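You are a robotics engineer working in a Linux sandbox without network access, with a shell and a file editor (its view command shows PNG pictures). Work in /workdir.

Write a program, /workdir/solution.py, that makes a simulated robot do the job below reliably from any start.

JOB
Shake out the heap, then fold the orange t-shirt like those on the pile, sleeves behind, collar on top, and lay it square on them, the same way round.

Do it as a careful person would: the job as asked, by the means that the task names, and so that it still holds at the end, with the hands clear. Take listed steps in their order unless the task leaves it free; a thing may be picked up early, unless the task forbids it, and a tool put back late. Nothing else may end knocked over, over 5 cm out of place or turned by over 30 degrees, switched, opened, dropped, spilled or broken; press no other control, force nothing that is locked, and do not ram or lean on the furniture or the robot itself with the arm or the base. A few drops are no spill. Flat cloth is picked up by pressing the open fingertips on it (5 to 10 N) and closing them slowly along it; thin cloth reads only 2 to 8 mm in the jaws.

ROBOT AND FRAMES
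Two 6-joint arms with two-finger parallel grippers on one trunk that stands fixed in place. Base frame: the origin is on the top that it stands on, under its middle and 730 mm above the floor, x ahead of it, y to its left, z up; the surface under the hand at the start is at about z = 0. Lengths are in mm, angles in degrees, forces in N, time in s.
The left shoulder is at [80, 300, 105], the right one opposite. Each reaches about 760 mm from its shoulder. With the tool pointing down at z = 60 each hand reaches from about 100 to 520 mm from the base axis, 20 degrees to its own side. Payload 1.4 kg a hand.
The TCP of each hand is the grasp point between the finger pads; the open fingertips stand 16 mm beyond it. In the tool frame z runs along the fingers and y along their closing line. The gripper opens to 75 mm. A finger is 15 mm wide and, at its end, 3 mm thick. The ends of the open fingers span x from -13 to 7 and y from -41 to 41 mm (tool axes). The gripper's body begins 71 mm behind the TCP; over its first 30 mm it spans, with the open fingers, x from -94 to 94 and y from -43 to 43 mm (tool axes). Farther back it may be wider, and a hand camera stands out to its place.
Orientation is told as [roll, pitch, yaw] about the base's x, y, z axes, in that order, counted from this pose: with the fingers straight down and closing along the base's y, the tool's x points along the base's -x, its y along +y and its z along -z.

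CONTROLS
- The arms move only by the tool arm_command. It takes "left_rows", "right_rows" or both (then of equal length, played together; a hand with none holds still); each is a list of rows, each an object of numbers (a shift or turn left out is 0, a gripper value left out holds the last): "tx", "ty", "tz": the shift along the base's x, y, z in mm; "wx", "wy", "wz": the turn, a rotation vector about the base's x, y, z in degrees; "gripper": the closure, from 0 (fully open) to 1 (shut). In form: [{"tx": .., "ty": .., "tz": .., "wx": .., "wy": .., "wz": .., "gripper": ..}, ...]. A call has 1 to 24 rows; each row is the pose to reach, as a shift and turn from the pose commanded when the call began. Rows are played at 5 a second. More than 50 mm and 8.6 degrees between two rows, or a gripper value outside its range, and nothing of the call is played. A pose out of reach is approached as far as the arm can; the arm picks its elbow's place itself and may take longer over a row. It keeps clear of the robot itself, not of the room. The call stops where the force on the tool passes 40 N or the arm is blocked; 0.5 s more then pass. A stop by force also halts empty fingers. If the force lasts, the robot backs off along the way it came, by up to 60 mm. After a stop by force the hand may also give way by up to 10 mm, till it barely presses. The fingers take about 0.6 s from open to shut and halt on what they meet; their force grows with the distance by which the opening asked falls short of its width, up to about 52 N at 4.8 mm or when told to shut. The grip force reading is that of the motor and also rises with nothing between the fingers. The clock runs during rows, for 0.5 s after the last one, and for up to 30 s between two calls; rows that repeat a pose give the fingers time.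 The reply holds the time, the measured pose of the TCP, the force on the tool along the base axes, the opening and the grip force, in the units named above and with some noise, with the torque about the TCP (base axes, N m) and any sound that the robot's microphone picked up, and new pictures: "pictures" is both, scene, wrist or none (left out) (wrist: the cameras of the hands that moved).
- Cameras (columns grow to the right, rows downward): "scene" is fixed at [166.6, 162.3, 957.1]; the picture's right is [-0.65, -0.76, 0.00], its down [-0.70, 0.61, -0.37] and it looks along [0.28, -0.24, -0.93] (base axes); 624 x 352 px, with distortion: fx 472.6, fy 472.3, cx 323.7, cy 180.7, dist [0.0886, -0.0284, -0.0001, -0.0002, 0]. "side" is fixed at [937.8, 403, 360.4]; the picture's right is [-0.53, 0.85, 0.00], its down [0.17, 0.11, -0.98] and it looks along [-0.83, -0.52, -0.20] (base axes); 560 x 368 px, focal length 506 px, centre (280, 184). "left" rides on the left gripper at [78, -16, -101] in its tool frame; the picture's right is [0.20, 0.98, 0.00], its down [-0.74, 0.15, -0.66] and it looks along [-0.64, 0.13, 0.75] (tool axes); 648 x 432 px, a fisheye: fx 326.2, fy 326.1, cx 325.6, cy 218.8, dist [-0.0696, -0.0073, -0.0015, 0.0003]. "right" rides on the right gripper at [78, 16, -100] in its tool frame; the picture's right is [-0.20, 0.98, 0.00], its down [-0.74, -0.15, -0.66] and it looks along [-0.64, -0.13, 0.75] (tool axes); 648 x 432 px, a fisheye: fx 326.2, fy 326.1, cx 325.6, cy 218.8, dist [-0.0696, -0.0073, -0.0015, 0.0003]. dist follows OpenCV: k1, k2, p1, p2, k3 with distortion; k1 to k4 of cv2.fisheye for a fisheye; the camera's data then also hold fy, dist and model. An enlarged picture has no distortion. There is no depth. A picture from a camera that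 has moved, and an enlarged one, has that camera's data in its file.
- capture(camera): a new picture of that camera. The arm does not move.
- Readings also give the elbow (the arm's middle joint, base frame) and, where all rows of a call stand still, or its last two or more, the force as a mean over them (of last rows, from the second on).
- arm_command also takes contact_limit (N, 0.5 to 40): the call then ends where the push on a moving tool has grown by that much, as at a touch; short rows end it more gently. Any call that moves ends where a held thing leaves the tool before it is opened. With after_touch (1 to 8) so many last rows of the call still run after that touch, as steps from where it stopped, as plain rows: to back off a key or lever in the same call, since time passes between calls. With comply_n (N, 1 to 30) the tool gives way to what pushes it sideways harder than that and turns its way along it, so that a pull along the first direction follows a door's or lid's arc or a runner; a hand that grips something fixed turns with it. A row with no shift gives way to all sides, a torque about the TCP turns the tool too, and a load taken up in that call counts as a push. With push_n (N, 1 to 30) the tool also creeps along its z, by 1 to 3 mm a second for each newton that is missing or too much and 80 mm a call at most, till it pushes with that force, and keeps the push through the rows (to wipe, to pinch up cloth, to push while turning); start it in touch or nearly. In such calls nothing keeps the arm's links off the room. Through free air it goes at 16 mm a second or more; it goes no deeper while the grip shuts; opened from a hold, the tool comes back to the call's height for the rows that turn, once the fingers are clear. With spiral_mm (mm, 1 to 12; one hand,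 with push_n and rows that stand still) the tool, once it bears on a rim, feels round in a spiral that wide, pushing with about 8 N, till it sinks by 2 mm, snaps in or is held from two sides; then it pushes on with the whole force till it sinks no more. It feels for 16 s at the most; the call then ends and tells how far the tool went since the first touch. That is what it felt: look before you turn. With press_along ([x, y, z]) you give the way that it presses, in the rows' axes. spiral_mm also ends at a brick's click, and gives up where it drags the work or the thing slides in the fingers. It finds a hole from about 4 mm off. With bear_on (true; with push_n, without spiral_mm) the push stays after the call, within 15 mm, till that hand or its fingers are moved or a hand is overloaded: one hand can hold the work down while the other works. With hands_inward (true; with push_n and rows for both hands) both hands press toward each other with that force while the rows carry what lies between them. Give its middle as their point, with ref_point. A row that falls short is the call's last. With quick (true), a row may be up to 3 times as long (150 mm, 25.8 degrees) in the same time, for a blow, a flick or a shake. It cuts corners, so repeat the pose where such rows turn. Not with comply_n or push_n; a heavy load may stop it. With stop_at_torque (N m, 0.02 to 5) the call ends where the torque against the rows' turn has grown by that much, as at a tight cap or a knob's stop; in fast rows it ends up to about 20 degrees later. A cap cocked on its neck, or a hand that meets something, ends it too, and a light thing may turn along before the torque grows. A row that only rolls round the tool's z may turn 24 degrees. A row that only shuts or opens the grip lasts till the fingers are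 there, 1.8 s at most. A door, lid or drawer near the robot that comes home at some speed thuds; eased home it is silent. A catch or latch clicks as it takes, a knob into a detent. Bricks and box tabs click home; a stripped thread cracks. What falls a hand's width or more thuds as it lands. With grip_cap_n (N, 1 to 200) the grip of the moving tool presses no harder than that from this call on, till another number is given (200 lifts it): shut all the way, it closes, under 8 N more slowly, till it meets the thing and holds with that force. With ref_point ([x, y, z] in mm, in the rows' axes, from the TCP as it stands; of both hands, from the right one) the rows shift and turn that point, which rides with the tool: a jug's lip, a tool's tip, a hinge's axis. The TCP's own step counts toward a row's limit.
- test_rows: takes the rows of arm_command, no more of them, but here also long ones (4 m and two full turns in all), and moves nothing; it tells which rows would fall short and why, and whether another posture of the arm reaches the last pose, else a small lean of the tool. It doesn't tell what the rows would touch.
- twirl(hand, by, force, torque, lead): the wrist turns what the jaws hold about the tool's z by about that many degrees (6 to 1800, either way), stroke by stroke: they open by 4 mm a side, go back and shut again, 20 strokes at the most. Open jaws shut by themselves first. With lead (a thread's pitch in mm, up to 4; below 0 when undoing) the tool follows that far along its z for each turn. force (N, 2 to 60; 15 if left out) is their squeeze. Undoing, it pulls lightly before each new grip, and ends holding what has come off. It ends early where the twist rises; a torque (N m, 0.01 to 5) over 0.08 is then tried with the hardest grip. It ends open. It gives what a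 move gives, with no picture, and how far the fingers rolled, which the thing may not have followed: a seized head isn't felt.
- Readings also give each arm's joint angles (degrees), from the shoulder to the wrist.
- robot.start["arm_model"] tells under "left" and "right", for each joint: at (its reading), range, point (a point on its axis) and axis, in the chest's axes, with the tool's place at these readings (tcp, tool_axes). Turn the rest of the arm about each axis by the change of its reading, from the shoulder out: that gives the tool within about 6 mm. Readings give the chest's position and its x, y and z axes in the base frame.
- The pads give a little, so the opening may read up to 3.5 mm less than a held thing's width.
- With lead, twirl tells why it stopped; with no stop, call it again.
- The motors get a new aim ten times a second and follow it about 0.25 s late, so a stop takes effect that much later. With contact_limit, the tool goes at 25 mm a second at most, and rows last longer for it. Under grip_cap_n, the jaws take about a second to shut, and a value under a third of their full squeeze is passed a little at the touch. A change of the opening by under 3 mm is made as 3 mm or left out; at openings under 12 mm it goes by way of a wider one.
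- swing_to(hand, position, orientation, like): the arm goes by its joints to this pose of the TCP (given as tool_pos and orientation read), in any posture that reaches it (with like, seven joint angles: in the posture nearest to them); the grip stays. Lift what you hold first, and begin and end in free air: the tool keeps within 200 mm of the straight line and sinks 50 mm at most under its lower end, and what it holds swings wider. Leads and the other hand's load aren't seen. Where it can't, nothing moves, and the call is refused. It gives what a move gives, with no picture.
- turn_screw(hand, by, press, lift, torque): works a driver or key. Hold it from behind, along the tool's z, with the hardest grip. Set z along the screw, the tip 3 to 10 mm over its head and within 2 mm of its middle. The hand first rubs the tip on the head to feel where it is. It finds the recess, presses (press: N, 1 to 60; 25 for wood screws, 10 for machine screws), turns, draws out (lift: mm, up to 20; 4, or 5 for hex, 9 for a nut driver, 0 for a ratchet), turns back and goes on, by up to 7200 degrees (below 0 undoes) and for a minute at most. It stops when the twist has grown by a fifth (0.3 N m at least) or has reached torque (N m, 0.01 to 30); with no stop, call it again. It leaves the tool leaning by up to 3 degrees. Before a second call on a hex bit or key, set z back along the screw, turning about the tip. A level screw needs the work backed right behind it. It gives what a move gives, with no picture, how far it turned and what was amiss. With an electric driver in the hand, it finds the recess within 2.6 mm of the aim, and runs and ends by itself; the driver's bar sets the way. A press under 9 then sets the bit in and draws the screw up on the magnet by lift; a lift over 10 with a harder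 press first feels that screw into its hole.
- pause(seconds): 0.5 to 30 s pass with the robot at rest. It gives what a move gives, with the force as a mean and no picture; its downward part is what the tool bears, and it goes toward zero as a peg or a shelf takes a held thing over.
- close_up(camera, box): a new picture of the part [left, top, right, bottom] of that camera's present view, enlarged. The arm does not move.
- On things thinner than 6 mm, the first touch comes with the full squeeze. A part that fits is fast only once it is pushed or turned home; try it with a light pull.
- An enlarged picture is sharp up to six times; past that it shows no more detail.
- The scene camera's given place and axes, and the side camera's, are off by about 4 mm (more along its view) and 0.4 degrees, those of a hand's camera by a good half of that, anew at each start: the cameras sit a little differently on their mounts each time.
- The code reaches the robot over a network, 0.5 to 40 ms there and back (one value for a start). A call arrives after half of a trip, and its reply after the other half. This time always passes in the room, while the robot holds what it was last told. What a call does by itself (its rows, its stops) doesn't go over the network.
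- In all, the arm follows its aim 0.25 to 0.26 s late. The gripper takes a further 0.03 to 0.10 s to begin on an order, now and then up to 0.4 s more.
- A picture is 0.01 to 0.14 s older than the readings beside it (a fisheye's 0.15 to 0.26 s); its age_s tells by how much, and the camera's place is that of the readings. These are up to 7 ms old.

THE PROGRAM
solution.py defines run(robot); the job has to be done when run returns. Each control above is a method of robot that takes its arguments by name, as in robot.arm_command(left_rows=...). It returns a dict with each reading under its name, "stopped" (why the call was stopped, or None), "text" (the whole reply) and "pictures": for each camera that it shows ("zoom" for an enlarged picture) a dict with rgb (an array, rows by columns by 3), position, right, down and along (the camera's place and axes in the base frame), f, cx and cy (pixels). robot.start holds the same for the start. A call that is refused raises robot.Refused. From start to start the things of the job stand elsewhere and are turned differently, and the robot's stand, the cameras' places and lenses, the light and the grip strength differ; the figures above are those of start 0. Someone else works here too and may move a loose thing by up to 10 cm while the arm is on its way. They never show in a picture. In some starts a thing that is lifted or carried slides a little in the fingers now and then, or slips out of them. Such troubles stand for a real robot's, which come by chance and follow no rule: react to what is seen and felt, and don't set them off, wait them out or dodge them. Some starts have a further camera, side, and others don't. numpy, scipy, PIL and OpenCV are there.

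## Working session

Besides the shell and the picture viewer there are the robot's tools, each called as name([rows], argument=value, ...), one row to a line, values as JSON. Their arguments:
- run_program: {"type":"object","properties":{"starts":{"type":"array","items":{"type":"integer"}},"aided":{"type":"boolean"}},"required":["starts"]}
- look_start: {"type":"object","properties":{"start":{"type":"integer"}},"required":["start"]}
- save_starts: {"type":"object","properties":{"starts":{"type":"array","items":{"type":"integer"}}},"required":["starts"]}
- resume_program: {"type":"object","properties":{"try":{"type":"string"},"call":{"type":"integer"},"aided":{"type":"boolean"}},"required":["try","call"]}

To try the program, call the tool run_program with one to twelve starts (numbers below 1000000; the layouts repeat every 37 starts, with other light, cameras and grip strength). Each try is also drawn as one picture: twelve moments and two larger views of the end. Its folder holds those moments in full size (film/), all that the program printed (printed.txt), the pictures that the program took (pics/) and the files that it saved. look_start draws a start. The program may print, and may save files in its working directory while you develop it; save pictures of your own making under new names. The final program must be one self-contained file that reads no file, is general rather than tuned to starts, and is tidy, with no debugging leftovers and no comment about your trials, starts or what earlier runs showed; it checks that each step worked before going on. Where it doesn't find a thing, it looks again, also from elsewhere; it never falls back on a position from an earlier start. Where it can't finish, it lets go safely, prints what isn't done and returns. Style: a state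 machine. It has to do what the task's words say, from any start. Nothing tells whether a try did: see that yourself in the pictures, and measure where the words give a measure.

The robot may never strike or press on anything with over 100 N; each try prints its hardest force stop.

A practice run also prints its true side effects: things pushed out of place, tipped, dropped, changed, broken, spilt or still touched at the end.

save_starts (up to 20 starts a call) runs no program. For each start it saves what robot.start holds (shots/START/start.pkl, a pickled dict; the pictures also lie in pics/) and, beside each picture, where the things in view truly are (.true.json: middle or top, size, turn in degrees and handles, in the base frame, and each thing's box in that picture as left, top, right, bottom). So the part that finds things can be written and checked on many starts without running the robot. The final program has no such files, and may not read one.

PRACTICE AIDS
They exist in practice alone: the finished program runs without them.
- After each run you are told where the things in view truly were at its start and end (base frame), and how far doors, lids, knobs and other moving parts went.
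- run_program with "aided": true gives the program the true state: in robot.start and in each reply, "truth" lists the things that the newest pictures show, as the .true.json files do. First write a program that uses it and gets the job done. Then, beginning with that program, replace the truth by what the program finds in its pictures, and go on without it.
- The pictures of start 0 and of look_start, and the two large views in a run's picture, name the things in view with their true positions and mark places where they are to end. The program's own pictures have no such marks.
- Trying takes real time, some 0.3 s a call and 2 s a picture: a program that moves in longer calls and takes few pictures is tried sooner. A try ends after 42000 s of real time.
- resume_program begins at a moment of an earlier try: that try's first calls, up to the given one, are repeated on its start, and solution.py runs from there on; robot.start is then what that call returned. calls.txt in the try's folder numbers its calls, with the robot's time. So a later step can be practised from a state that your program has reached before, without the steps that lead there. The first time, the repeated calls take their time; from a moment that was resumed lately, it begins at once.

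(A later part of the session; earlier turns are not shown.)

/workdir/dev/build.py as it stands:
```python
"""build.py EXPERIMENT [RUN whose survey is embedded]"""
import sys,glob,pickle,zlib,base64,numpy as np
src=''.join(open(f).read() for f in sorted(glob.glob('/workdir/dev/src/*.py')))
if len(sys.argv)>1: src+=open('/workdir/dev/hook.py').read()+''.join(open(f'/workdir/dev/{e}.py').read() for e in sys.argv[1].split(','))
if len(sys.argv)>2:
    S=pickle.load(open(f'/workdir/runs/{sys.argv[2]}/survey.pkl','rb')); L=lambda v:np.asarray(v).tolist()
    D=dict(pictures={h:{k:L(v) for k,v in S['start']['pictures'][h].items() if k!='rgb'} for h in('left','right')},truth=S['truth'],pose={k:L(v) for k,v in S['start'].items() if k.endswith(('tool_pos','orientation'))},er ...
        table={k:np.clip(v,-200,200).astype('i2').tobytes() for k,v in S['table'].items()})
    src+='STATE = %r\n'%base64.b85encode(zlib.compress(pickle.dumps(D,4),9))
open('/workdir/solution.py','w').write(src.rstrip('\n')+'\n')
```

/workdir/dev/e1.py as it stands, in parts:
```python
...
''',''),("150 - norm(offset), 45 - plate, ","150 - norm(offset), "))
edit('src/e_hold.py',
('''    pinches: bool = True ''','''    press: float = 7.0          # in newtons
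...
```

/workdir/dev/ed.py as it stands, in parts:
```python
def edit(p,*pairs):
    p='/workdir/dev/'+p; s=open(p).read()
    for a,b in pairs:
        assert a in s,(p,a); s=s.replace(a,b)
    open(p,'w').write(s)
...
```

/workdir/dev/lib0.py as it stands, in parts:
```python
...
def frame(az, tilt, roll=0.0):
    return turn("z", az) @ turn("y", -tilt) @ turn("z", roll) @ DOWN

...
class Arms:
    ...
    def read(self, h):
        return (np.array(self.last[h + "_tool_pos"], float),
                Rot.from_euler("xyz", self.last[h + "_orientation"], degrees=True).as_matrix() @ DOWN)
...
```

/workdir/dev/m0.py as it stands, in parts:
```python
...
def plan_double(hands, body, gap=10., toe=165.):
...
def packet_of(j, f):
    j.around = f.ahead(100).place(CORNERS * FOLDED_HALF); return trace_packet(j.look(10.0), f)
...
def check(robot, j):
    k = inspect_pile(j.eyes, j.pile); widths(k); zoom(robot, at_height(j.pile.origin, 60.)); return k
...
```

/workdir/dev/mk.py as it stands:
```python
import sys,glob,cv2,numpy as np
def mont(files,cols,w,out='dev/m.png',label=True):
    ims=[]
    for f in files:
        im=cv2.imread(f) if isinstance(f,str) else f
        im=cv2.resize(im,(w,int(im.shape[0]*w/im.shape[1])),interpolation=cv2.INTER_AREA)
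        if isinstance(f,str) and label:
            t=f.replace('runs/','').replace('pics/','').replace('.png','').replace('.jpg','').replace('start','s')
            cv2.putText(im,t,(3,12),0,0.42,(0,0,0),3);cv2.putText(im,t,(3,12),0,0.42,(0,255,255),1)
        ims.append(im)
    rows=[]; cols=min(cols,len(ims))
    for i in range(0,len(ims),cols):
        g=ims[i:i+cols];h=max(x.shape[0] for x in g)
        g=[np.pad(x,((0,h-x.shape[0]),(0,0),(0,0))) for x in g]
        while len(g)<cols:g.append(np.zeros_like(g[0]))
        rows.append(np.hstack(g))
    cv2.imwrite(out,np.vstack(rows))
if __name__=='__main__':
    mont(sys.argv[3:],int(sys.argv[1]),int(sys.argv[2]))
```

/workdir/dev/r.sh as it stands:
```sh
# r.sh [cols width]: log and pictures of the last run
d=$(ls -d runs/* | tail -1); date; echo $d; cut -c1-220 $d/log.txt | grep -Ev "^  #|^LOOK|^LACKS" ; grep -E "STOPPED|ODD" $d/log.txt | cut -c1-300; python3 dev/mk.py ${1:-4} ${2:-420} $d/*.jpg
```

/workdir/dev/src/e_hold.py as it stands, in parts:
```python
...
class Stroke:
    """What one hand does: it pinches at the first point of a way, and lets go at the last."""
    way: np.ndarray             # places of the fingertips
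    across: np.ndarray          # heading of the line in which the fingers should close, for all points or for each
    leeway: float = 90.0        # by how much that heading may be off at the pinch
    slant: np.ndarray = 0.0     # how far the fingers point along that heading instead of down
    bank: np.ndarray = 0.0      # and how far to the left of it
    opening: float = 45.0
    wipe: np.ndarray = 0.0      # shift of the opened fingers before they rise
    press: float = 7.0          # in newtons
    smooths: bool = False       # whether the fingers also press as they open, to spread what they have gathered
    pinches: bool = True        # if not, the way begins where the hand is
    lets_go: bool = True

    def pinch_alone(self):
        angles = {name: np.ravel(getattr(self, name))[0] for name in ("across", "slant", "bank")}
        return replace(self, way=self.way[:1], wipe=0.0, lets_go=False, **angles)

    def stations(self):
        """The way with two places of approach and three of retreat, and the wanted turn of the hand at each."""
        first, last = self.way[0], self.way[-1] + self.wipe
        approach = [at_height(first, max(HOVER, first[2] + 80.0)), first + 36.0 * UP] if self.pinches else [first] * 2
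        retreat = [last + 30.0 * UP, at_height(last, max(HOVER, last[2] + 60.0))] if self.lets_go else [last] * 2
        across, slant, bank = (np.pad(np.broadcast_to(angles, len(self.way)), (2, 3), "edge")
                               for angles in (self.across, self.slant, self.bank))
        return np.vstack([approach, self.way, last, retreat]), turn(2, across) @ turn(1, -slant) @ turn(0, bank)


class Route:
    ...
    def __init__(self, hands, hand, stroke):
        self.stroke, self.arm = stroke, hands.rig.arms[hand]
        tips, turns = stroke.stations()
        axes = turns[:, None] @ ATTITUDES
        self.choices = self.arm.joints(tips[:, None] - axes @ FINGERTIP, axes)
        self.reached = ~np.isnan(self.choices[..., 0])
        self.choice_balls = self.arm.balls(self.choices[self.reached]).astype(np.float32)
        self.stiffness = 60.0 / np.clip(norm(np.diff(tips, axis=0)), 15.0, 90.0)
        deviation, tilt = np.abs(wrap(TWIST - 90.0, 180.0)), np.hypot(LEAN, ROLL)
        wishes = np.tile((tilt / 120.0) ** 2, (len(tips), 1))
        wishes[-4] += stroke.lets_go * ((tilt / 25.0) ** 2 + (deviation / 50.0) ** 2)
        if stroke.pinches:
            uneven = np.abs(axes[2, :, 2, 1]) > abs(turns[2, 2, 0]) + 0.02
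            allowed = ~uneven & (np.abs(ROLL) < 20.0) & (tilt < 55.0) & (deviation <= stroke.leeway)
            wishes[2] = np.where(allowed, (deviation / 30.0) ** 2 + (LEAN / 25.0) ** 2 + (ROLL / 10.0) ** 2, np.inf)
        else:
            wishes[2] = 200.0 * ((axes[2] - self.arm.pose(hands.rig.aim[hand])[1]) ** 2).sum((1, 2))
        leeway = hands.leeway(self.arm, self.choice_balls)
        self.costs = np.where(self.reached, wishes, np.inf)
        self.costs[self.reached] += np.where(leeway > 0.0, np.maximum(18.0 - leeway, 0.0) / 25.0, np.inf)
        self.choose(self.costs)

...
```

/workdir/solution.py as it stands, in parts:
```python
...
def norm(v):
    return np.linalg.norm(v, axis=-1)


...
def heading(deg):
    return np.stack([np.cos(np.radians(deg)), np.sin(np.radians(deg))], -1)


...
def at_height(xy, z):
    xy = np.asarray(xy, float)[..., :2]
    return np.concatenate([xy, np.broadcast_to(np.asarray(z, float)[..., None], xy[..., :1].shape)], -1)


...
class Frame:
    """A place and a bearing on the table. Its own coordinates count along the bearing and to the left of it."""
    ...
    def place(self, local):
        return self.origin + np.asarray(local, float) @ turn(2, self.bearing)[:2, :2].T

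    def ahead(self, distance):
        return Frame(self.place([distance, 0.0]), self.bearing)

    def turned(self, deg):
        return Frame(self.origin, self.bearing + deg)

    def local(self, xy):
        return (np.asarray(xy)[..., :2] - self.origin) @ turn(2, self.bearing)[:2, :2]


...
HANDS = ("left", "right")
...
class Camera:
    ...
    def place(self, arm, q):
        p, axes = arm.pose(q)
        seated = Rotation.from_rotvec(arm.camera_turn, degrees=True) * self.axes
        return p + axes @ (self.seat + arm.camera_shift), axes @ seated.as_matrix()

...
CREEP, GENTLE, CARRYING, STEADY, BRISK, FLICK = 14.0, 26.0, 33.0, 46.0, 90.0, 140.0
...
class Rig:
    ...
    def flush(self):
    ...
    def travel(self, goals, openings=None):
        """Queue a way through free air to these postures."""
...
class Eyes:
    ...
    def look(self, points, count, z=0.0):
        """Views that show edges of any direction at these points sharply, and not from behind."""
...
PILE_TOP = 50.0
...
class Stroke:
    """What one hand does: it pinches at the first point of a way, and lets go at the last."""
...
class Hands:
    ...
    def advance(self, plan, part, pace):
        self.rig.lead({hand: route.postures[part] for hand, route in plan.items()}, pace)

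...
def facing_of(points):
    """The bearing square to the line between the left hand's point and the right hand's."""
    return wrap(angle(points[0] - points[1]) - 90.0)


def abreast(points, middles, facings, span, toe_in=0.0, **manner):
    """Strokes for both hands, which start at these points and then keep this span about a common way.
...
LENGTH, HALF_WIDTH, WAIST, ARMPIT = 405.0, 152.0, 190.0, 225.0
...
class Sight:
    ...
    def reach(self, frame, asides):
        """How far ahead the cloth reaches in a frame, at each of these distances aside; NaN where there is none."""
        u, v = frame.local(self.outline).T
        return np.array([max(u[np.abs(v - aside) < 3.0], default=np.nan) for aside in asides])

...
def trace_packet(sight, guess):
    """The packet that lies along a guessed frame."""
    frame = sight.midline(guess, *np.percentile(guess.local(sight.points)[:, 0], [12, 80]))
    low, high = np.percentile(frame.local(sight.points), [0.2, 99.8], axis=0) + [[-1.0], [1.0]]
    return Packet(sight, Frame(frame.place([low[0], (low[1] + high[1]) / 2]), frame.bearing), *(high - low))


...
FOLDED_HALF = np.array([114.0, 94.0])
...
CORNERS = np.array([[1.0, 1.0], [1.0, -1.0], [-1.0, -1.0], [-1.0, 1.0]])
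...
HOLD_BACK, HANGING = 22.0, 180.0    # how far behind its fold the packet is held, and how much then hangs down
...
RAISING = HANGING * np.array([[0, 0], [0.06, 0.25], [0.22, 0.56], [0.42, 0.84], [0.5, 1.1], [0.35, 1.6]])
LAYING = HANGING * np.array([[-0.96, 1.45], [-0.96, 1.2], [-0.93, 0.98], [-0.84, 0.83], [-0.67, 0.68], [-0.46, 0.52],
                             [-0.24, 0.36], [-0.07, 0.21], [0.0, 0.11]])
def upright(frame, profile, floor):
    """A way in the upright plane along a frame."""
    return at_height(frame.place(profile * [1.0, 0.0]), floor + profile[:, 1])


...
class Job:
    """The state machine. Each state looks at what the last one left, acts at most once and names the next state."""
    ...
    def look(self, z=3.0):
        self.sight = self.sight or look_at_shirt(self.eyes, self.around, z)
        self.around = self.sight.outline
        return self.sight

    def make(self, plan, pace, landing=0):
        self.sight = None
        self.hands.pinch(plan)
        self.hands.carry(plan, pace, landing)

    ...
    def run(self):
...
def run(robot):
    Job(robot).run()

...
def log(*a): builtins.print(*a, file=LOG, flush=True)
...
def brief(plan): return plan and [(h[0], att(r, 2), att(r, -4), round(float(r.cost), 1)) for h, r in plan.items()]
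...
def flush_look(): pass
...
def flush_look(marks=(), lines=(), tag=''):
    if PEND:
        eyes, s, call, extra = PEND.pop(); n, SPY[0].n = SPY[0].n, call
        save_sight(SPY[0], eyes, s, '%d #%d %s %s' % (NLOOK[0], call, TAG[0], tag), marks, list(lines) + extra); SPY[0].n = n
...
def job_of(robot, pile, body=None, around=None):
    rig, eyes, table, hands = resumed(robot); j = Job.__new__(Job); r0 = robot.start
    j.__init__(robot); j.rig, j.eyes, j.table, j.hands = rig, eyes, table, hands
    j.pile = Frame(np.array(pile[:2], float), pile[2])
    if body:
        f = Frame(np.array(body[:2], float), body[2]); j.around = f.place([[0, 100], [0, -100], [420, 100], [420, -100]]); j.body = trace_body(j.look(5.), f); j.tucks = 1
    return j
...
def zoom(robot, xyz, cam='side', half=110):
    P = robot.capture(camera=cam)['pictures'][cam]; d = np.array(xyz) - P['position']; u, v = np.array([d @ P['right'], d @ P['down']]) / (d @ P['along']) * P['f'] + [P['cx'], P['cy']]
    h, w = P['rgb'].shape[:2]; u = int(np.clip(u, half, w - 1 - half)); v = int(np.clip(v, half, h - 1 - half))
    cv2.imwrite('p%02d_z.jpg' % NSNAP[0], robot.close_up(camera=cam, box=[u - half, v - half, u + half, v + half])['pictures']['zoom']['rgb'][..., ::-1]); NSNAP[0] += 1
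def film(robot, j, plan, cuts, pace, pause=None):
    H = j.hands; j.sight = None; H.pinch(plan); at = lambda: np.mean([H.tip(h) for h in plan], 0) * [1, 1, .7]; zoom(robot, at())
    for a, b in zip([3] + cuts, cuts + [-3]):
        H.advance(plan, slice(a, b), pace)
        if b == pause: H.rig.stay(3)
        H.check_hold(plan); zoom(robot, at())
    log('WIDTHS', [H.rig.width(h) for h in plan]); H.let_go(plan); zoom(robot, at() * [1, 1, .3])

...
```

resume_program(try="047_start13", call=191, aided=true)

```text
start 13: the program ran to its end; ended at 341 s after 44 calls; force stops 0; side effects: none; picture: runs/051_start13/film.png
truly, at the start (base frame, mm): orange t-shirt middle [435.0, -253.0, 31.0], its own corners (two of the hem, then the upper outer ends) [[502.0, -254.0, 2.0], [447.0, -255.0, 2.0], [406.0, -156.0, 1.0], [487.0, -331.0, 1.0]], the middle of its top edge [333.0, -238.0, 2.0], 21% lying open; folded blue t-shirt middle [473.0, 203.0, 39.0], turned 66.0 degrees; folded white t-shirt middle [479.0, 206.0, 18.0], turned 63.0 degrees; linen board middle [476.0, 207.0, 4.0], turned 65.0 degrees; small wash basket middle [151.0, -614.0, 33.0], turned 93.0 degrees
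truly, at the end (base frame, mm): orange t-shirt middle [497.0, 193.0, 63.0], its own corners (two of the hem, then the upper outer ends) [[427.0, 182.0, 60.0], [484.0, 248.0, 54.0], [436.0, 235.0, 51.0], [488.0, 189.0, 55.0]], the middle of its top edge [366.0, 247.0, 51.0], 34% lying open; folded blue t-shirt middle [473.0, 203.0, 39.0], turned 66.0 degrees; folded white t-shirt middle [479.0, 206.0, 18.0], turned 63.0 degrees; linen board middle [476.0, 207.0, 4.0], turned 65.0 degrees; small wash basket middle [151.0, -614.0, 33.0], turned 93.0 degrees
```

```bash
cd /workdir; sh dev/r.sh 5 340
```

```text
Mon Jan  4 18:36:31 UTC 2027
runs/051_start13
PACKET [348, -213] 212.3 [237, 202] fill 0.90
ATT [[(0, -10, 0), (0, -10, -15), (0, -10, 0), (0, 0, 30), (0, 0, 30), (0, 0, 30)], [(15, 0, 0), (15, 30, -15), (15, 20, -15), (15, 0, 0), (15, 0, 0), (15, -30, 0)]]
PINCH [('r', (0, -10, 0), (0, 0, 30), 3.7), ('l', (15, 0, 0), (15, -40, 0), 5.7)]
WIDTHS [4.2, 4.9]
OVERHANG far,left,near,right [19, 23, 10, 13] b [1, 8, 3, 4] skew -4 fill 0.87 collar -7 4.9 flaw 1.44 True 92.0
NOTE sides [90, 100, 107, 115, 117] [102, 101, 104, 107, 98]
```

View /workdir/dev/m.png

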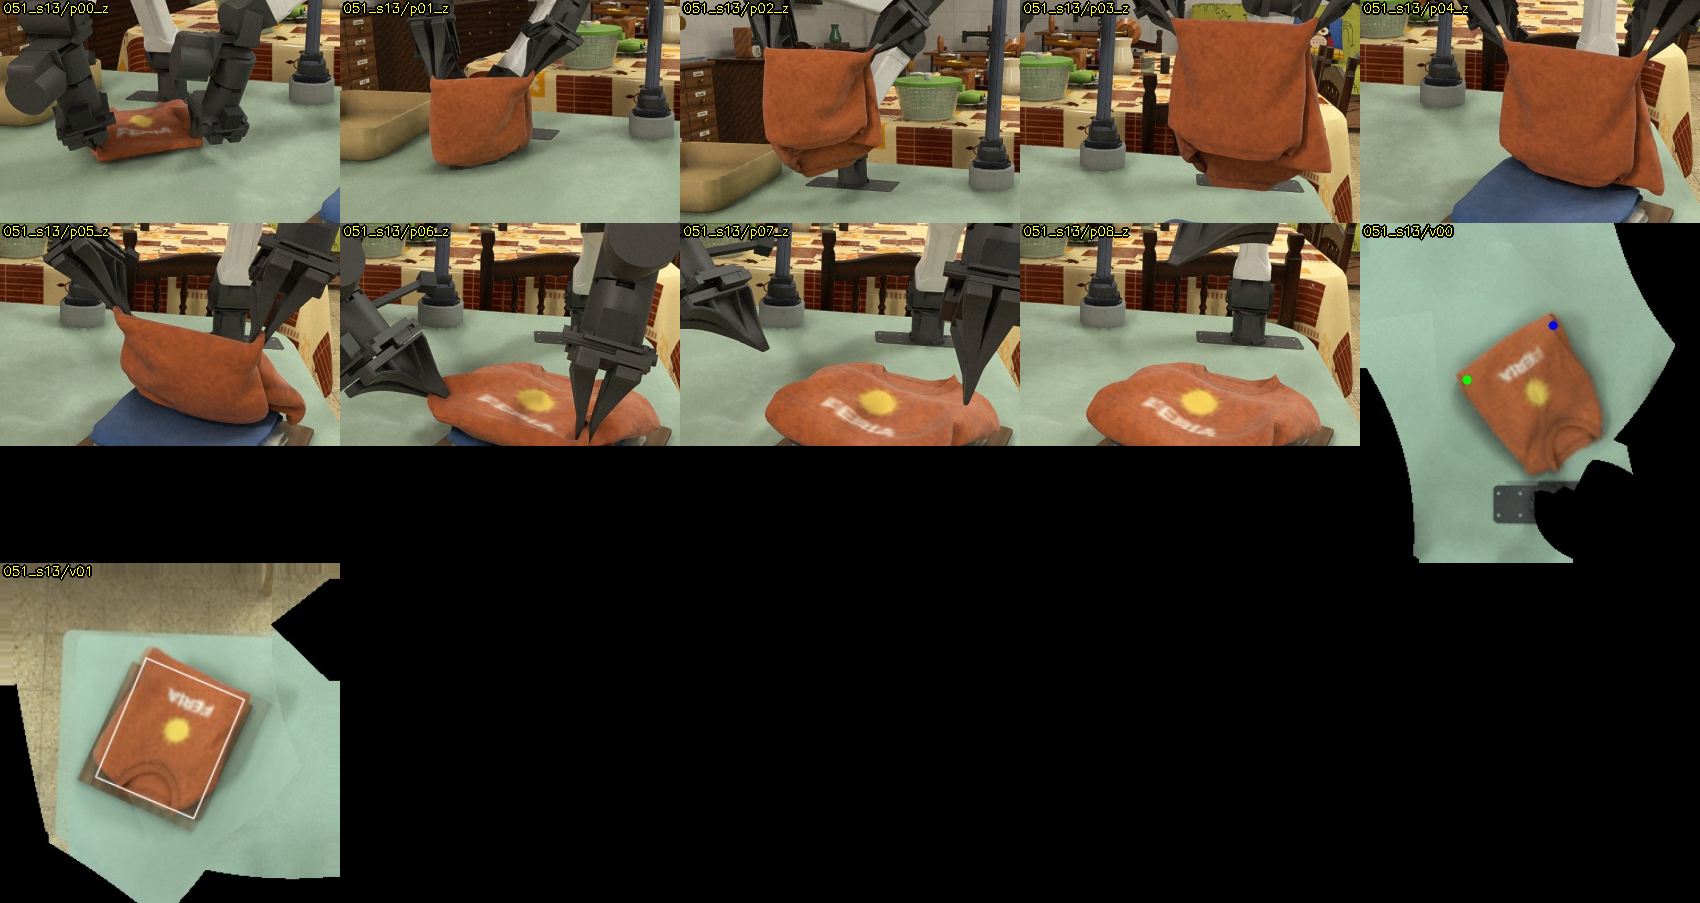

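```bash
cd /workdir; cat >> dev/m0.py <<'E'
def pat(robot, j, k, u, prof, opening=60., bank=0.):
    H = j.hands; strokes = {}
    for hand, side in zip(HANDS, (1, -1)):
        f = j.pile.ahead(u).turned(90. * side); edge = np.nanmax(k.sight.reach(f, [-30, 0, 30]))
        strokes[hand] = Stroke(upright(f, np.array([[edge + 22, prof[0][1]], *prof]), 0.), j.pile.bearing, 20., bank=-side * bank, opening=opening, wipe=at_height(45 * heading(f.bearing), 0.))
    plan = H.plan(strokes); log('PAT', brief(plan)); flush_look()
    H.rig.travel({h: r.postures[0] for h, r in plan.items()}, dict.fromkeys(HANDS, opening)); H.advance(plan, slice(1, 3), GENTLE); H.advance(plan, slice(3, -3), CREEP); H.rig.flush()
    zoom(robot, at_height(j.pile.origin, 60.)); H.advance(plan, slice(-3, None), GENTLE)
E
cat > dev/m2.py <<'E'

def main(robot):
    if robot.start['time_s'] < 1: return Job(robot).run()
    j = job_of(robot, (474, 202, -23))
    k = check(robot, j); pat(robot, j, k, -42., [[112, 42], [100, 54], [80, 54]])
    k = check(robot, j); pat(robot, j, k, -42., [[112, 42], [100, 54], [80, 54]])
    k = check(robot, j)
E
python3 dev/build.py m0,trace,gl,x1,m1,m2 045_start13; python3 -c "import ast;ast.parse(open('solution.py').read())"
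```

```text
(no output)
```

resume_program(try="051_start13", call=235, aided=true)

```text
start 13: the program ran to its end; ended at 386 s after 39 calls; force stops 0; side effects: none; picture: runs/052_start13/film.png
truly, at the start (base frame, mm): orange t-shirt middle [435.0, -253.0, 31.0], its own corners (two of the hem, then the upper outer ends) [[502.0, -254.0, 2.0], [447.0, -255.0, 2.0], [406.0, -156.0, 1.0], [487.0, -331.0, 1.0]], the middle of its top edge [333.0, -238.0, 2.0], 21% lying open; folded blue t-shirt middle [473.0, 203.0, 39.0], turned 66.0 degrees; folded white t-shirt middle [479.0, 206.0, 18.0], turned 63.0 degrees; linen board middle [476.0, 207.0, 4.0], turned 65.0 degrees; small wash basket middle [151.0, -614.0, 33.0], turned 93.0 degrees
truly, at the end (base frame, mm): orange t-shirt middle [496.0, 192.0, 63.0], its own corners (two of the hem, then the upper outer ends) [[429.0, 187.0, 56.0], [483.0, 245.0, 53.0], [433.0, 233.0, 52.0], [488.0, 189.0, 54.0]], the middle of its top edge [365.0, 247.0, 51.0], 33% lying open; folded blue t-shirt middle [473.0, 203.0, 39.0], turned 66.0 degrees; folded white t-shirt middle [479.0, 206.0, 18.0], turned 63.0 degrees; linen board middle [476.0, 207.0, 4.0], turned 65.0 degrees; small wash basket middle [151.0, -614.0, 33.0], turned 93.0 degrees
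```

```bash
cd /workdir; sh dev/r.sh 5 340; sed -i 's/\[\[112, 42\], \[100, 54\], \[80, 54\]\])/[[112, 36], [100, 54], [72, 55]], bank=45.)/' dev/m2.py; python3 dev/build.py m0,trace,gl,x1,m1,m2 045_start13
```

```text
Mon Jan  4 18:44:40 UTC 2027
runs/052_start13
OVERHANG far,left,near,right [18, 23, 11, 13] b [1, 7, 3, 3] skew -5 fill 0.86 collar -7 5.0 flaw 1.42 True 92.0
NOTE sides [90, 100, 107, 113, 117] [102, 101, 104, 107, 100]
PAT [('l', (0, 0, 0), (0, 10, 0), 0.9), ('r', (0, -20, 0), (0, -20, -15), 2.6)]
OVERHANG far,left,near,right [18, 20, 11, 12] b [1, 14, 3, 5] skew -4 fill 0.85 collar -7 5.4 flaw 1.29 True 94.0
NOTE sides [88, 96, 89, 109, 114] [102, 99, 99, 106, 95]
PAT [('l', (0, 10, 0), (0, 0, 0), 0.9), ('r', (0, -20, 0), (0, -30, 0), 2.8)]
OVERHANG far,left,near,right [19, 20, 10, 12] b [1, 11, 2, 6] skew -5 fill 0.85 collar -6 5.9 flaw 1.29 True 94.0
NOTE sides [88, 97, 100, 110, 114] [102, 99, 95, 105, 93]
```

resume_program(try="051_start13", call=235, aided=true)

```text
start 13: the program ran to its end; ended at 382 s after 38 calls; force stops 0; side effects: none; picture: runs/053_start13/film.png
truly, at the start (base frame, mm): orange t-shirt middle [435.0, -253.0, 31.0], its own corners (two of the hem, then the upper outer ends) [[502.0, -254.0, 2.0], [447.0, -255.0, 2.0], [406.0, -156.0, 1.0], [487.0, -331.0, 1.0]], the middle of its top edge [333.0, -238.0, 2.0], 21% lying open; folded blue t-shirt middle [473.0, 203.0, 39.0], turned 66.0 degrees; folded white t-shirt middle [479.0, 206.0, 18.0], turned 63.0 degrees; linen board middle [476.0, 207.0, 4.0], turned 65.0 degrees; small wash basket middle [151.0, -614.0, 33.0], turned 93.0 degrees
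truly, at the end (base frame, mm): orange t-shirt middle [497.0, 191.0, 64.0], its own corners (two of the hem, then the upper outer ends) [[431.0, 190.0, 59.0], [484.0, 245.0, 54.0], [436.0, 234.0, 51.0], [488.0, 189.0, 54.0]], the middle of its top edge [367.0, 247.0, 51.0], 32% lying open; folded blue t-shirt middle [473.0, 202.0, 39.0], turned 67.0 degrees; folded white t-shirt middle [479.0, 206.0, 18.0], turned 63.0 degrees; linen board middle [476.0, 207.0, 4.0], turned 65.0 degrees; small wash basket middle [151.0, -614.0, 33.0], turned 93.0 degrees
```

```bash
cd /workdir; sh dev/r.sh 5 340; python3 dev/mk.py 8 240 runs/05[23]_start13/*.jpg
```

```text
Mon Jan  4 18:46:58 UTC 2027
runs/053_start13
OVERHANG far,left,near,right [19, 23, 11, 14] b [1, 7, 3, 3] skew -4 fill 0.87 collar -5 5.0 flaw 1.46 True 92.0
NOTE sides [90, 101, 108, 115, 117] [102, 102, 104, 108, 100]
PAT [('l', (0, -40, 0), (0, -20, -15), 5.4), ('r', (0, 0, 0), (0, 0, 0), 0.0)]
OVERHANG far,left,near,right [18, 18, 10, 12] b [1, 5, 3, 4] skew -4 fill 0.87 collar -3 5.8 flaw 1.20 True 93.0
NOTE sides [91, 101, 106, 112, 112] [102, 100, 97, 104, 91]
PAT [('l', (0, -40, 0), (0, -30, 0), 5.5), ('r', (0, 0, 0), (0, 0, 0), 0.0)]
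OVERHANG far,left,near,right [18, 8, 10, 12] b [1, 8, 4, 7] skew -3 fill 0.86 collar 2 6.4 flaw 1.10 True 95.0
NOTE sides [89, 94, 87, 95, 102] [102, 98, 94, 101, 87]
```

View /workdir/dev/m.png

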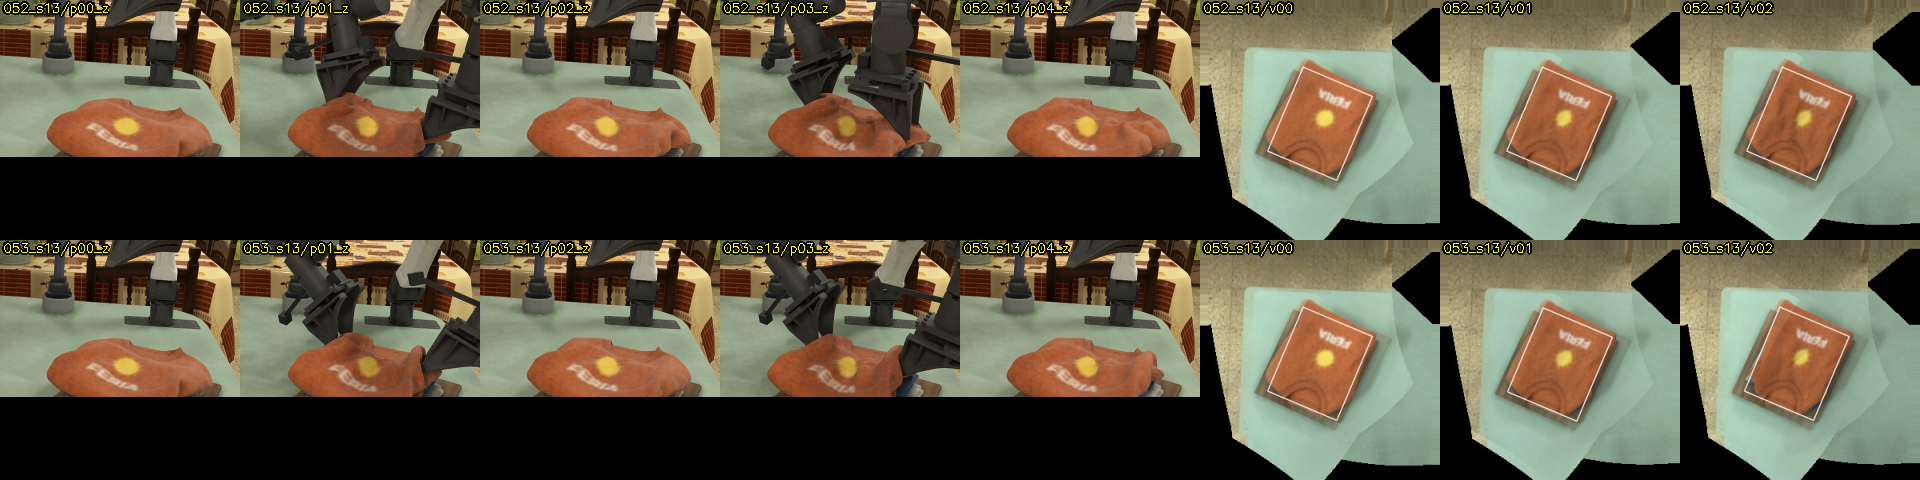

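```bash
cd /workdir; for v in 1 2 3 4 5; do echo v$v; grep -h -A1 "^def plan_\(stack\|double\|turn\|lone\|hem\|fold\)" dev/src_v$v/*.py | grep '"""' | cut -c1-170; done; for r in 014 015 016 017 018 020 021 022 024 025; do echo == $r; sed -n '/^def main/,/^STATE/p' runs/${r}_start31/solution.py | grep -v ^STATE | cut -c1-170 | tail -6; done
```

```text
v1
    """A plan to take the strip by its shoulders, raise it by this lift (ahead, up) and lay it doubled on the target."""
v2
    """A plan to take the strip by its shoulders, raise it by this lift (ahead, up) and lay it doubled on the target."""
v3
    """A plan to take the strip by its hem and lay that on the shoulders."""
    """A plan to take the packet by both ends of its fold and lay it face up on the target."""
v4
    """A plan to take the strip by its hem and lay that on the shoulders."""
    """A plan to take the packet by both ends of its fold and lay it face up on the target."""
    """The same with one hand in the middle of the fold, for a pile that only this hand reaches."""
v5
    """A plan to take the strip by its hem and lay that on the shoulders."""
    """A plan to take the face-down packet by both ends of its fold and lay it face up about a target."""
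== 014
                qs = dict(left=sample('left', R.uniform([100, -280, 20], [260, -120, 150])), right=PARK if R.random() < .4 else sample('right', R.uniform([160, -450, 20],
            else:
                qs = dict(left=sample('left', R.uniform([-280, -60, 20], [230, 400, 250])))
            if not np.isnan(list(qs.values())).any(): n += test(qs, kind)
        log(kind, n, time.time() - t0)
    pickle.dump(out, open('tests.pkl', 'wb'))
== 015
        lift = at_height(a - 170 * sh * ax, 4 + 290 * sh[:, 0] ** 0.8); sh = np.linspace(1, 0, 6)
        lay = at_height(pile.place(np.c_[-95 + 215 * sh, 0 * sh + v]), 68 + 200 * sh); over = np.linspace(lift[-1], lay[0] + 30 * UP, 4)[1:]
        way = np.vstack([at_height(a, 4.), lift, over, lay])
        sts.append(Stroke(way, np.r_[[f.bearing] * 5, np.linspace(f.bearing, pile.bearing, 3), [pile.bearing] * 6], 30., slant=np.r_[[0] * 5, [30] * 9], opening=60., keep
    plan = both(hands, sts); log(brief(plan)); save_sight(robot, eyes, s, 'carry', [st.way[0] for st in sts])
    carry_snap(robot, hands, plan, [5, 10, 13], GENTLE * 1.4); final(robot, eyes, pile)
== 016
        K = np.array([[-70, 440], [-10, 395], [55, 340], [115, 285], [110, 255], [50, 220], [-20, 170], [-70, 120], [-95, 72]], float)
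        lay = at_height(pile.place(np.c_[K[:, 0], 0 * K[:, 0] + v]), K[:, 1]); over = np.linspace(lift[-1], lay[0] + 40 * UP, 4)[1:]
        way = np.vstack([at_height(a, 3.), lift, over, lay])
        sts.append(Stroke(way, np.r_[[f.bearing] * 6, np.linspace(f.bearing, pile.bearing, 3), [pile.bearing] * 9], 30., slant=np.r_[[0] * 6, [40] * 12], opening=45., kee
    plan = both(hands, sts); log(brief(plan)); save_sight(robot, eyes, s, 'carry', [st.way[0] for st in sts])
    carry_snap(robot, hands, plan, [8, 11, 13, 15, 18], GENTLE * 1.4); final(robot, eyes, pile)
== 017
        K = np.array([[-55, 440], [5, 395], [70, 340], [130, 285], [125, 255], [65, 220], [-5, 170], [-55, 120], [-75, 76]], float)
        lay = at_height(pile.place(np.c_[K[:, 0], 0 * K[:, 0] + v]), K[:, 1]); over = np.linspace(lift[-1], lay[0] + 40 * UP, 4)[1:]
        way = np.vstack([at_height(a, 2.), lift, over, lay])
        sts.append(Stroke(way, np.r_[[f.bearing] * 6, np.linspace(f.bearing, pile.bearing, 3), [pile.bearing] * 9], 15., slant=np.r_[[0] * 6, [40] * 12], opening=70., kee
    plan = hands.plan_either(*sts); log(brief(plan)); save_sight(robot, eyes, s, 'carry', [st.way[0] for st in sts])
    carry_snap(robot, hands, plan, [8, 11, 13, 15, 18], GENTLE * 1.4); final(robot, eyes, pile)
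== 018
    s = look_at_shirt(eyes, box(spot, 120, 100), 12.); f = packet_of(s, spot); ax = heading(f.bearing)
    a = end_at(s, f, 0, 1) - 10 * ax; sh = np.linspace(0, 1, 5)[1:, None]; lift = at_height(a - 100 * sh ** 1.3 * ax, 4 + 300 * sh[:, 0]); sh = np.linspace(1, 0, 6)
    lay = at_height(pile.place(np.c_[105 - 240 * sh, 0 * sh]), 62 + 200 * sh); over = np.linspace(lift[-1], lay[0] + 40 * UP, 4)[1:]
    st = Stroke(np.vstack([at_height(a, 4.), lift, over, lay]), np.r_[[f.bearing] * 5, np.linspace(f.bearing, pile.bearing, 3), [pile.bearing] * 6], 0., opening=64.)
    plan = hands.plan({'left': st}); log(brief(plan)); save_sight(robot, eyes, s, 'carry', [a])
    carry_snap(robot, hands, plan, [4, 7, 10, 13, 16], GENTLE * 1.4); final(robot, eyes, pile)
== 020
    P = np.array([end_at(s, f, v, -1) + 10 * ax for v in (70, -70)])
    lift = np.array([[0, 3], [15, 60], [60, 140], [130, 200], [190, 260], [190, 330]], float)
    K = np.array([[-125, 270], [-118, 228], [-95, 195], [-55, 160], [-5, 122], [45, 84], [85, 50], [103, 24]], float)
    a = at_height(P.mean(0) + np.outer(lift[:, 0], ax), lift[:, 1]); b = at_height(j.pile.place(K * [1, 0]), 50 + K[:, 1]); M = np.vstack([a, np.linspace(a[-1], b[0], 4)[
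    plan = j.hands.plan(pair(P, M, np.interp(np.arange(16), [5, 8], [f.bearing, j.pile.bearing]), slant=np.interp(np.arange(16), [0, 15], [15, 0]), opening=52., wipe=at_h
    carry_snap(robot, j.hands, plan, [6, 8, 11, 13, 15], 34.); final(robot, j)
== 021
    P = np.array([end_at(s, f, v, -1) + 10 * ax for v in (70, -70)])
    lift = np.array([[0, 3], [15, 60], [60, 140], [130, 200], [190, 260], [190, 330]], float)
    K = np.array([[-125, 270], [-118, 228], [-95, 195], [-55, 160], [-5, 122], [45, 84], [85, 50], [103, 24]], float)
    a = at_height(P.mean(0) + np.outer(lift[:, 0], ax), lift[:, 1]); b = at_height(j.pile.place(K * [1, 0]), 50 + K[:, 1]); M = np.vstack([a, np.linspace(a[-1], b[0], 4)[
    plan = j.hands.plan(pair(P, M, np.interp(np.arange(16), [5, 8], [f.bearing, j.pile.bearing]), slant=np.interp(np.arange(16), [0, 15], [15, 0]), opening=52., wipe=at_h
    carry_snap(robot, j.hands, plan, [6, 8, 11, 13, 15], 34.); final(robot, j)
== 022
    q0 = np.array([rig.aim[h] for h in HANDS])
    for g in ([[80, 25, 75, 80, 90, 0], [80, 25, 75, 80, 90, 0]], [[110, 25, 75, 80, 90, 0], [0, 25, 75, 80, 90, 0]], [[0, -10, 148, 84, 90, 0], [0, 25, 75, 80, 90, 0]]):
        for seq in (np.linspace(q0, np.array(g, float), 24), [g, q0, g, q0]):
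            t = time.time()
            try: r = test(np.array(seq, float)); log(round(time.time() - t, 1), {k: v for k, v in r.items() if k != 'pictures'})
            except Exception as e: log('EXC', e)
== 024
    P = np.array([end_at(s, f, v, -1) + 10 * ax for v in (70, -70)])
    lift = np.array([[0, 3], [15, 60], [60, 140], [130, 200], [190, 260], [190, 330]], float)
    K = np.array([[-125, 270], [-118, 228], [-95, 195], [-55, 160], [-5, 122], [45, 84], [85, 50], [103, 24]], float)
    a = at_height(P.mean(0) + np.outer(lift[:, 0], ax), lift[:, 1]); b = at_height(j.pile.place(K * [1, 0]), 50 + K[:, 1]); M = np.vstack([a, np.linspace(a[-1], b[0], 4)[
    plan = j.hands.plan(pair(P, M, np.interp(np.arange(16), [5, 8], [f.bearing, j.pile.bearing]), slant=np.interp(np.arange(16), [0, 15], [15, 0]), opening=52., wipe=at_h
    carry_snap(robot, j.hands, plan, [6, 8, 11, 13, 15], 34.); final(robot, j)
== 025
        if tip is None: break
        j.hands.make(plan_tuck(j.hands, j.body, tip), GENTLE); j.body = trace_body(j.look(5.), j.body.frame)
    carry_snap(robot, j.hands, plan_double(j.hands, j.body), [7], 30.)
    p = trace_packet(j.look(10.), j.body.frame); log('PACKET', p.frame, p.length, p.width, 'call', robot.n)
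    plan = min(filter(None, (j.hands.plan({'left': s}) for s in corner_strokes('left', p, j.pile))), key=cost_of)
    carry_snap(robot, j.hands, plan, [6, 8, 12, 15, 17, 19], 34.); final(robot, j)
```

```bash
cd /workdir; grep -E "^LOOK|^STATE|^PINCH" runs/047_start13/log.txt | cut -c1-90; sed -n '/^def main/,/^STATE/p' runs/047_start13/solution.py | grep -v ^STATE | tail -7 | cut -c1-250; sed -n 172,186p runs/047_start13/calls.txt | cut -c1-80
```

```text
LOOK 0 0 #8 fold_sides  call 8 area 124760 {'own_corners': [[307, -420, 23], [171, -155, 1
PINCH [('r', (0, 10, 0), (0, 10, 0), 1.2)]
LOOK 1 1 #20 fold_sides  call 20 area 112388 {'own_corners': [[298, -425, 18], [211, -268,
PINCH [('r', (-15, 0, 0), (-15, 10, 0), 1.2)]
LOOK 2 2 #30 fold_sides  call 30 area 97924 {'own_corners': [[230, -317, 13], [212, -271, 
PINCH [('r', (0, -10, 0), (0, -10, 0), 1.0)]
LOOK 3 3 #42 fold_sides  call 42 area 86396 {'own_corners': [[230, -317, 13], [218, -265, 
PINCH [('r', (0, -20, 0), (0, 0, 0), 1.0)]
STATE fold_sides -> FOLD_IN_HALF call 54 t 268 real 268 cpu 0.3
LOOK 4 4 #54 fold_in_half  call 54 area 70668 {'own_corners': [[228, -311, 12], [218, -265
PINCH [('l', (30, -30, 0), (30, 10, -45), 11.7), ('r', (-15, 20, 0), (-15, 0, 0), 2.9)]
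STATE fold_in_half -> STACK call 59 t 286 real 406 cpu 1.1
LOOK 5 5 #65 fold_in_half  call 65 area 43748 {'own_corners': [[233, -311, 3], [218, -264,
def main(robot):
    if robot.start['time_s'] < 1: return Job(robot).run()
    j = job_of(robot, (474, 202, -23), (229, -300, 33))
    while j.fold_sides() is State.FOLD_SIDES: pass
    j.fold_in_half()
    p = trace_packet(j.look(10.0), j.body.frame.ahead(WAIST).turned(180.0)); log('NOTE packet at call', robot.n); zoom(robot, at_height(p.frame.origin, 0))
    film(robot, j, plan_lift(j.hands, p, j.pile), [6, 8, 11, 14, 17], CARRYING, 11); finish(robot, j)
172 256.2 s arm_command
173 259.0 s arm_command
174 259.0 s capture
175 261.7 s arm_command
176 263.0 s arm_command
177 263.0 s capture
178 265.8 s arm_command
179 268.1 s arm_command
180 268.1 s capture
181 274.6 s arm_command
182 277.1 s arm_command
183 277.8 s arm_command
184 282.1 s arm_command
185 285.8 s arm_command
186 289.2 s arm_command
```

```bash
cd /workdir; cat >> dev/m0.py <<'E'
def plan_lift(hands, packet, pile, hang, inset=26., opening=66., slant=6., press=8., banks=(15, -35, -35, 15), wipe=30.):
    sides = [packet.frame.ahead(hang).turned(deg) for deg in (-90.0, 90.0)]
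    points = at_height([side.place([packet.sight.reach(side, [0.0])[0] - inset, 0.0]) for side in sides], 3.0); k = (hang + 5) / HANGING
    raised = upright(Frame(points.mean(0)[:2], packet.frame.bearing + 180), k * RAISING, 3.0)
    for leeway in (15.0, 45.0):
        laid = upright(pile.turned(180.).ahead(hang - 110.), k * LAYING, PILE_TOP)
        way = np.vstack([raised, np.linspace(raised[-1], laid[0], 4)[1:-1], laid]); n = np.arange(len(way))
        facings = np.interp(n, [5, 8], [facing_of(points), pile.bearing])
        strokes = abreast(points, way, facings, norm(points[0] - points[1]), toe_in=90.0, slant=slant, leeway=leeway, opening=opening, press=press)
        for side, stroke in zip((1, -1), strokes.values()):
            stroke.wipe = at_height(-wipe * heading(stroke.across[-1]), 0.0); stroke.bank = side * np.interp(n, [0, 3, 11, 16], banks)
        if plan := hands.plan(strokes): return plan
def packet_after(robot, j):
    j.around = j.body.frame.ahead(WAIST / 2).place(CORNERS * FOLDED_HALF)
    p = trace_packet(j.look(10.0), j.body.frame.ahead(WAIST).turned(180.0)); lower = j.body.frame.local(p.frame.origin)[0]
    log('NOTE packet at call', robot.n, 'lower half %.0f' % lower); zoom(robot, at_height(p.frame.place([80, 0]), 0)); return p, lower
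E
cat > dev/m2.py <<'E'

def main(robot):
    if robot.start['time_s'] < 1: return Job(robot).run()
    j = job_of(robot, (474, 202, -23), (209, -303, 32))
    j.make(plan_double(j.hands, j.body, 48.), CARRYING); p, lower = packet_after(robot, j)
    film(robot, j, plan_lift(j.hands, p, j.pile, lower - 24.), [5, 8, 11, 14, 16], CARRYING, 11); check(robot, j)
E
python3 dev/build.py m0,trace,gl,x1,m1,m2 045_start13; python3 -c "import ast;ast.parse(open('solution.py').read())"
```

```text
(no output)
```

resume_program(try="047_start13", call=180, aided=true)

```text
start 13: the program ran to its end; ended at 346 s after 59 calls; force stops 0; side effects: none; picture: runs/054_start13/film.png
truly, at the start (base frame, mm): orange t-shirt middle [435.0, -253.0, 31.0], its own corners (two of the hem, then the upper outer ends) [[502.0, -254.0, 2.0], [447.0, -255.0, 2.0], [406.0, -156.0, 1.0], [487.0, -331.0, 1.0]], the middle of its top edge [333.0, -238.0, 2.0], 21% lying open; folded blue t-shirt middle [473.0, 203.0, 39.0], turned 66.0 degrees; folded white t-shirt middle [479.0, 206.0, 18.0], turned 63.0 degrees; linen board middle [476.0, 207.0, 4.0], turned 65.0 degrees; small wash basket middle [151.0, -614.0, 33.0], turned 93.0 degrees
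truly, at the end (base frame, mm): orange t-shirt middle [487.0, 239.0, 65.0], its own corners (two of the hem, then the upper outer ends) [[390.0, 219.0, 54.0], [439.0, 274.0, 59.0], [477.0, 304.0, 67.0], [513.0, 233.0, 66.0]], the middle of its top edge [405.0, 246.0, 82.0], 23% lying open; folded blue t-shirt middle [473.0, 203.0, 39.0], turned 66.0 degrees; folded white t-shirt middle [479.0, 206.0, 18.0], turned 63.0 degrees; linen board middle [476.0, 207.0, 4.0], turned 65.0 degrees; small wash basket middle [151.0, -614.0, 33.0], turned 93.0 degrees
```

```bash
cd /workdir; sh dev/r.sh 6 300
```

```text
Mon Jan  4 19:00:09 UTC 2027
runs/054_start13
BODY [210, -304] 32 len 402 k 4.5 [87, 92, 94, 95, 92, 89, 80] [87, 94, 99, 97, 90, 77, 81]
PINCH [('r', (-15, 10, 0), (-15, 10, -15), 2.2), ('l', (0, -30, 0), (0, -20, -30), 6.3)]
PACKET [377, -199] 214.3 [195, 202] fill 0.84
NOTE packet at call 21 lower half 198
PINCH [('l', (0, 40, 0), (0, -10, 0), 10.9), ('r', (0, -10, 0), (0, -10, 15), 7.3)]
WIDTHS [9.1, 6.3]
OVERHANG far,left,near,right [-10, 47, -12, -24] b [13, 13, 5, 3] skew 5 fill 0.73 collar -20 4.3 flaw 1.87 True 109.0
NOTE sides [45, 138, 130, 117, 94] [46, 54, 65, 69, 65]
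```

View /workdir/dev/m.png

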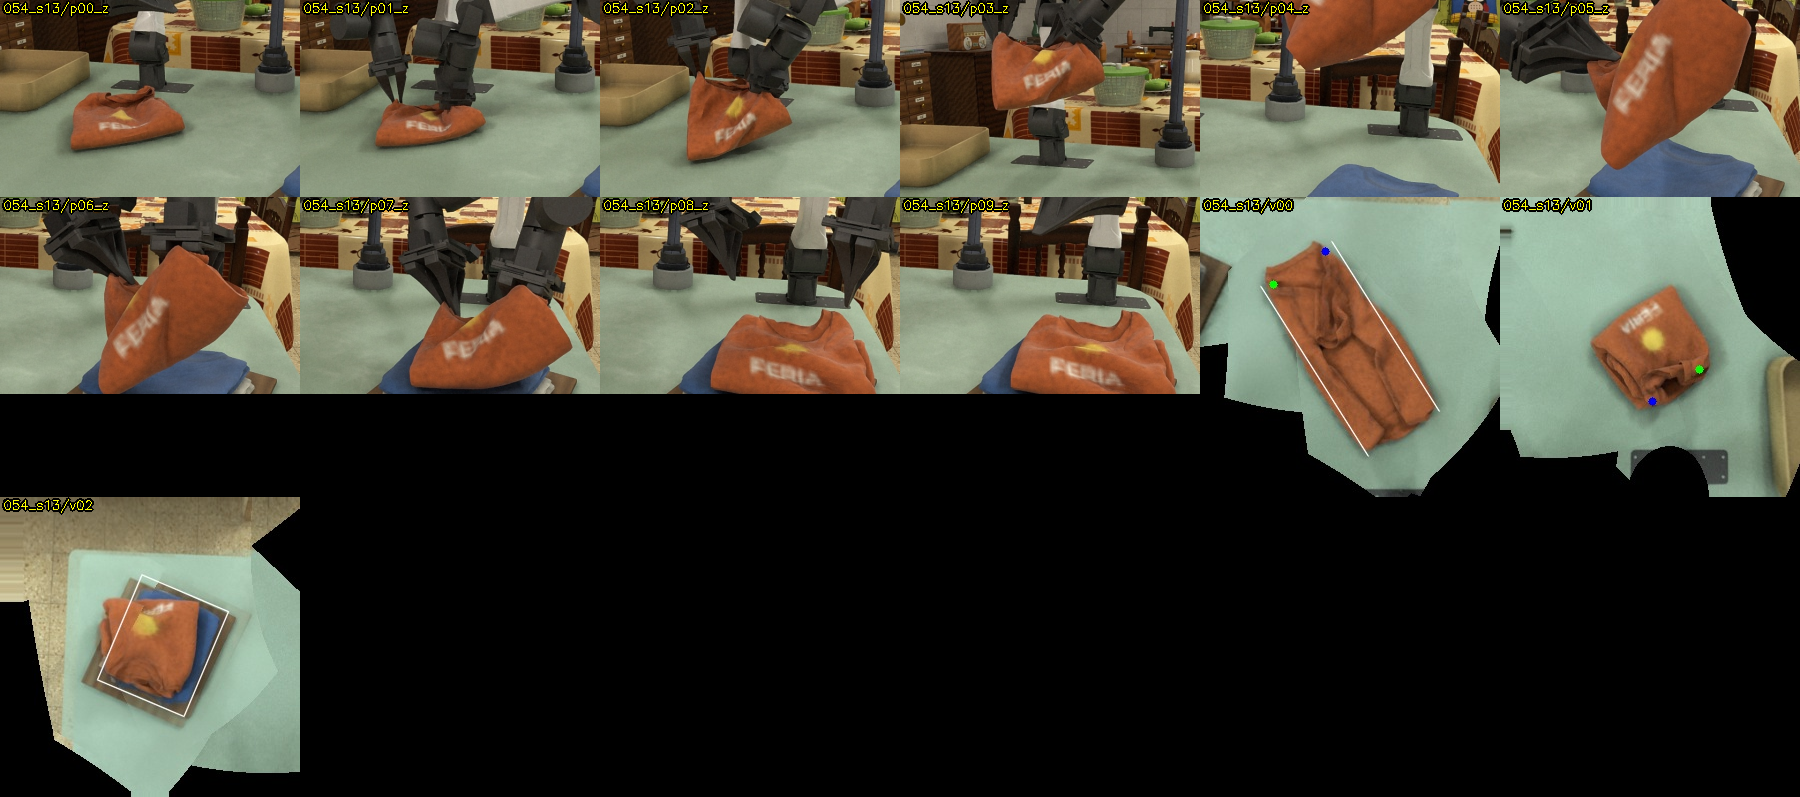

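```bash
cd /workdir/dev; python3 - <<'E'
exec(open('ed.py').read())
edit('src/e_hold.py',
("    opening: float = 45.0\n","    strictness: float = 1.0     # how much it matters that the hand turns only as these angles do\n    opening: float = 45.0\n"),
("        self.stiffness = 60.0 / np.clip(norm(np.diff(tips, axis=0)), 15.0, 90.0)\n","        self.stiffness = 60.0 * stroke.strictness / np.clip(norm(np.diff(tips, axis=0)), 15.0, 90.0)\n"))
E
cd ..; cat >> dev/m0.py <<'E'
def plan_tray(hands, packet, pile, hang, inset=26., opening=66., slant=6., press=8., wipe=30., low=12., **manner):
    sides = [packet.frame.ahead(hang).turned(deg) for deg in (-90.0, 90.0)]
    points = at_height([side.place([packet.sight.reach(side, [0.0])[0] - inset, 0.0]) for side in sides], 3.0)
    a, b = points.mean(0), pile.place([packet.length / 2 - hang, 0.])
    way = np.vstack([np.linspace(a, at_height(a, 150.), 4), np.linspace(at_height(a, 170.), at_height(b, 170.), 6)[1:-1], np.linspace(at_height(b, 160.), at_height(b, PILE_TOP + low), 4)])
    facings = np.interp(np.arange(len(way)), [3, 8], [facing_of(points), pile.bearing])
    for leeway in (15.0, 45.0):
        strokes = abreast(points, way, facings, norm(points[0] - points[1]), toe_in=90.0, slant=slant, leeway=leeway, opening=opening, press=press, strictness=30., **manner)
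        for stroke in strokes.values(): stroke.wipe = at_height(-wipe * heading(stroke.across[-1]), 0.0)
        if plan := hands.plan(strokes): return plan
E
cat > dev/m2.py <<'E'

def main(robot):
    if robot.start['time_s'] < 1: return Job(robot).run()
    j = job_of(robot, (474, 202, -23)); p = packet_of(j, Frame(np.array([345., -209.]), 213.2))
    film(robot, j, plan_tray(j.hands, p, j.pile, 108.), [6, 11, 13], CARRYING, 11); check(robot, j)
E
python3 dev/build.py m0,trace,gl,x1,m1,m2 045_start13; python3 -c "import ast;ast.parse(open('solution.py').read())"
```

```text
(no output)
```

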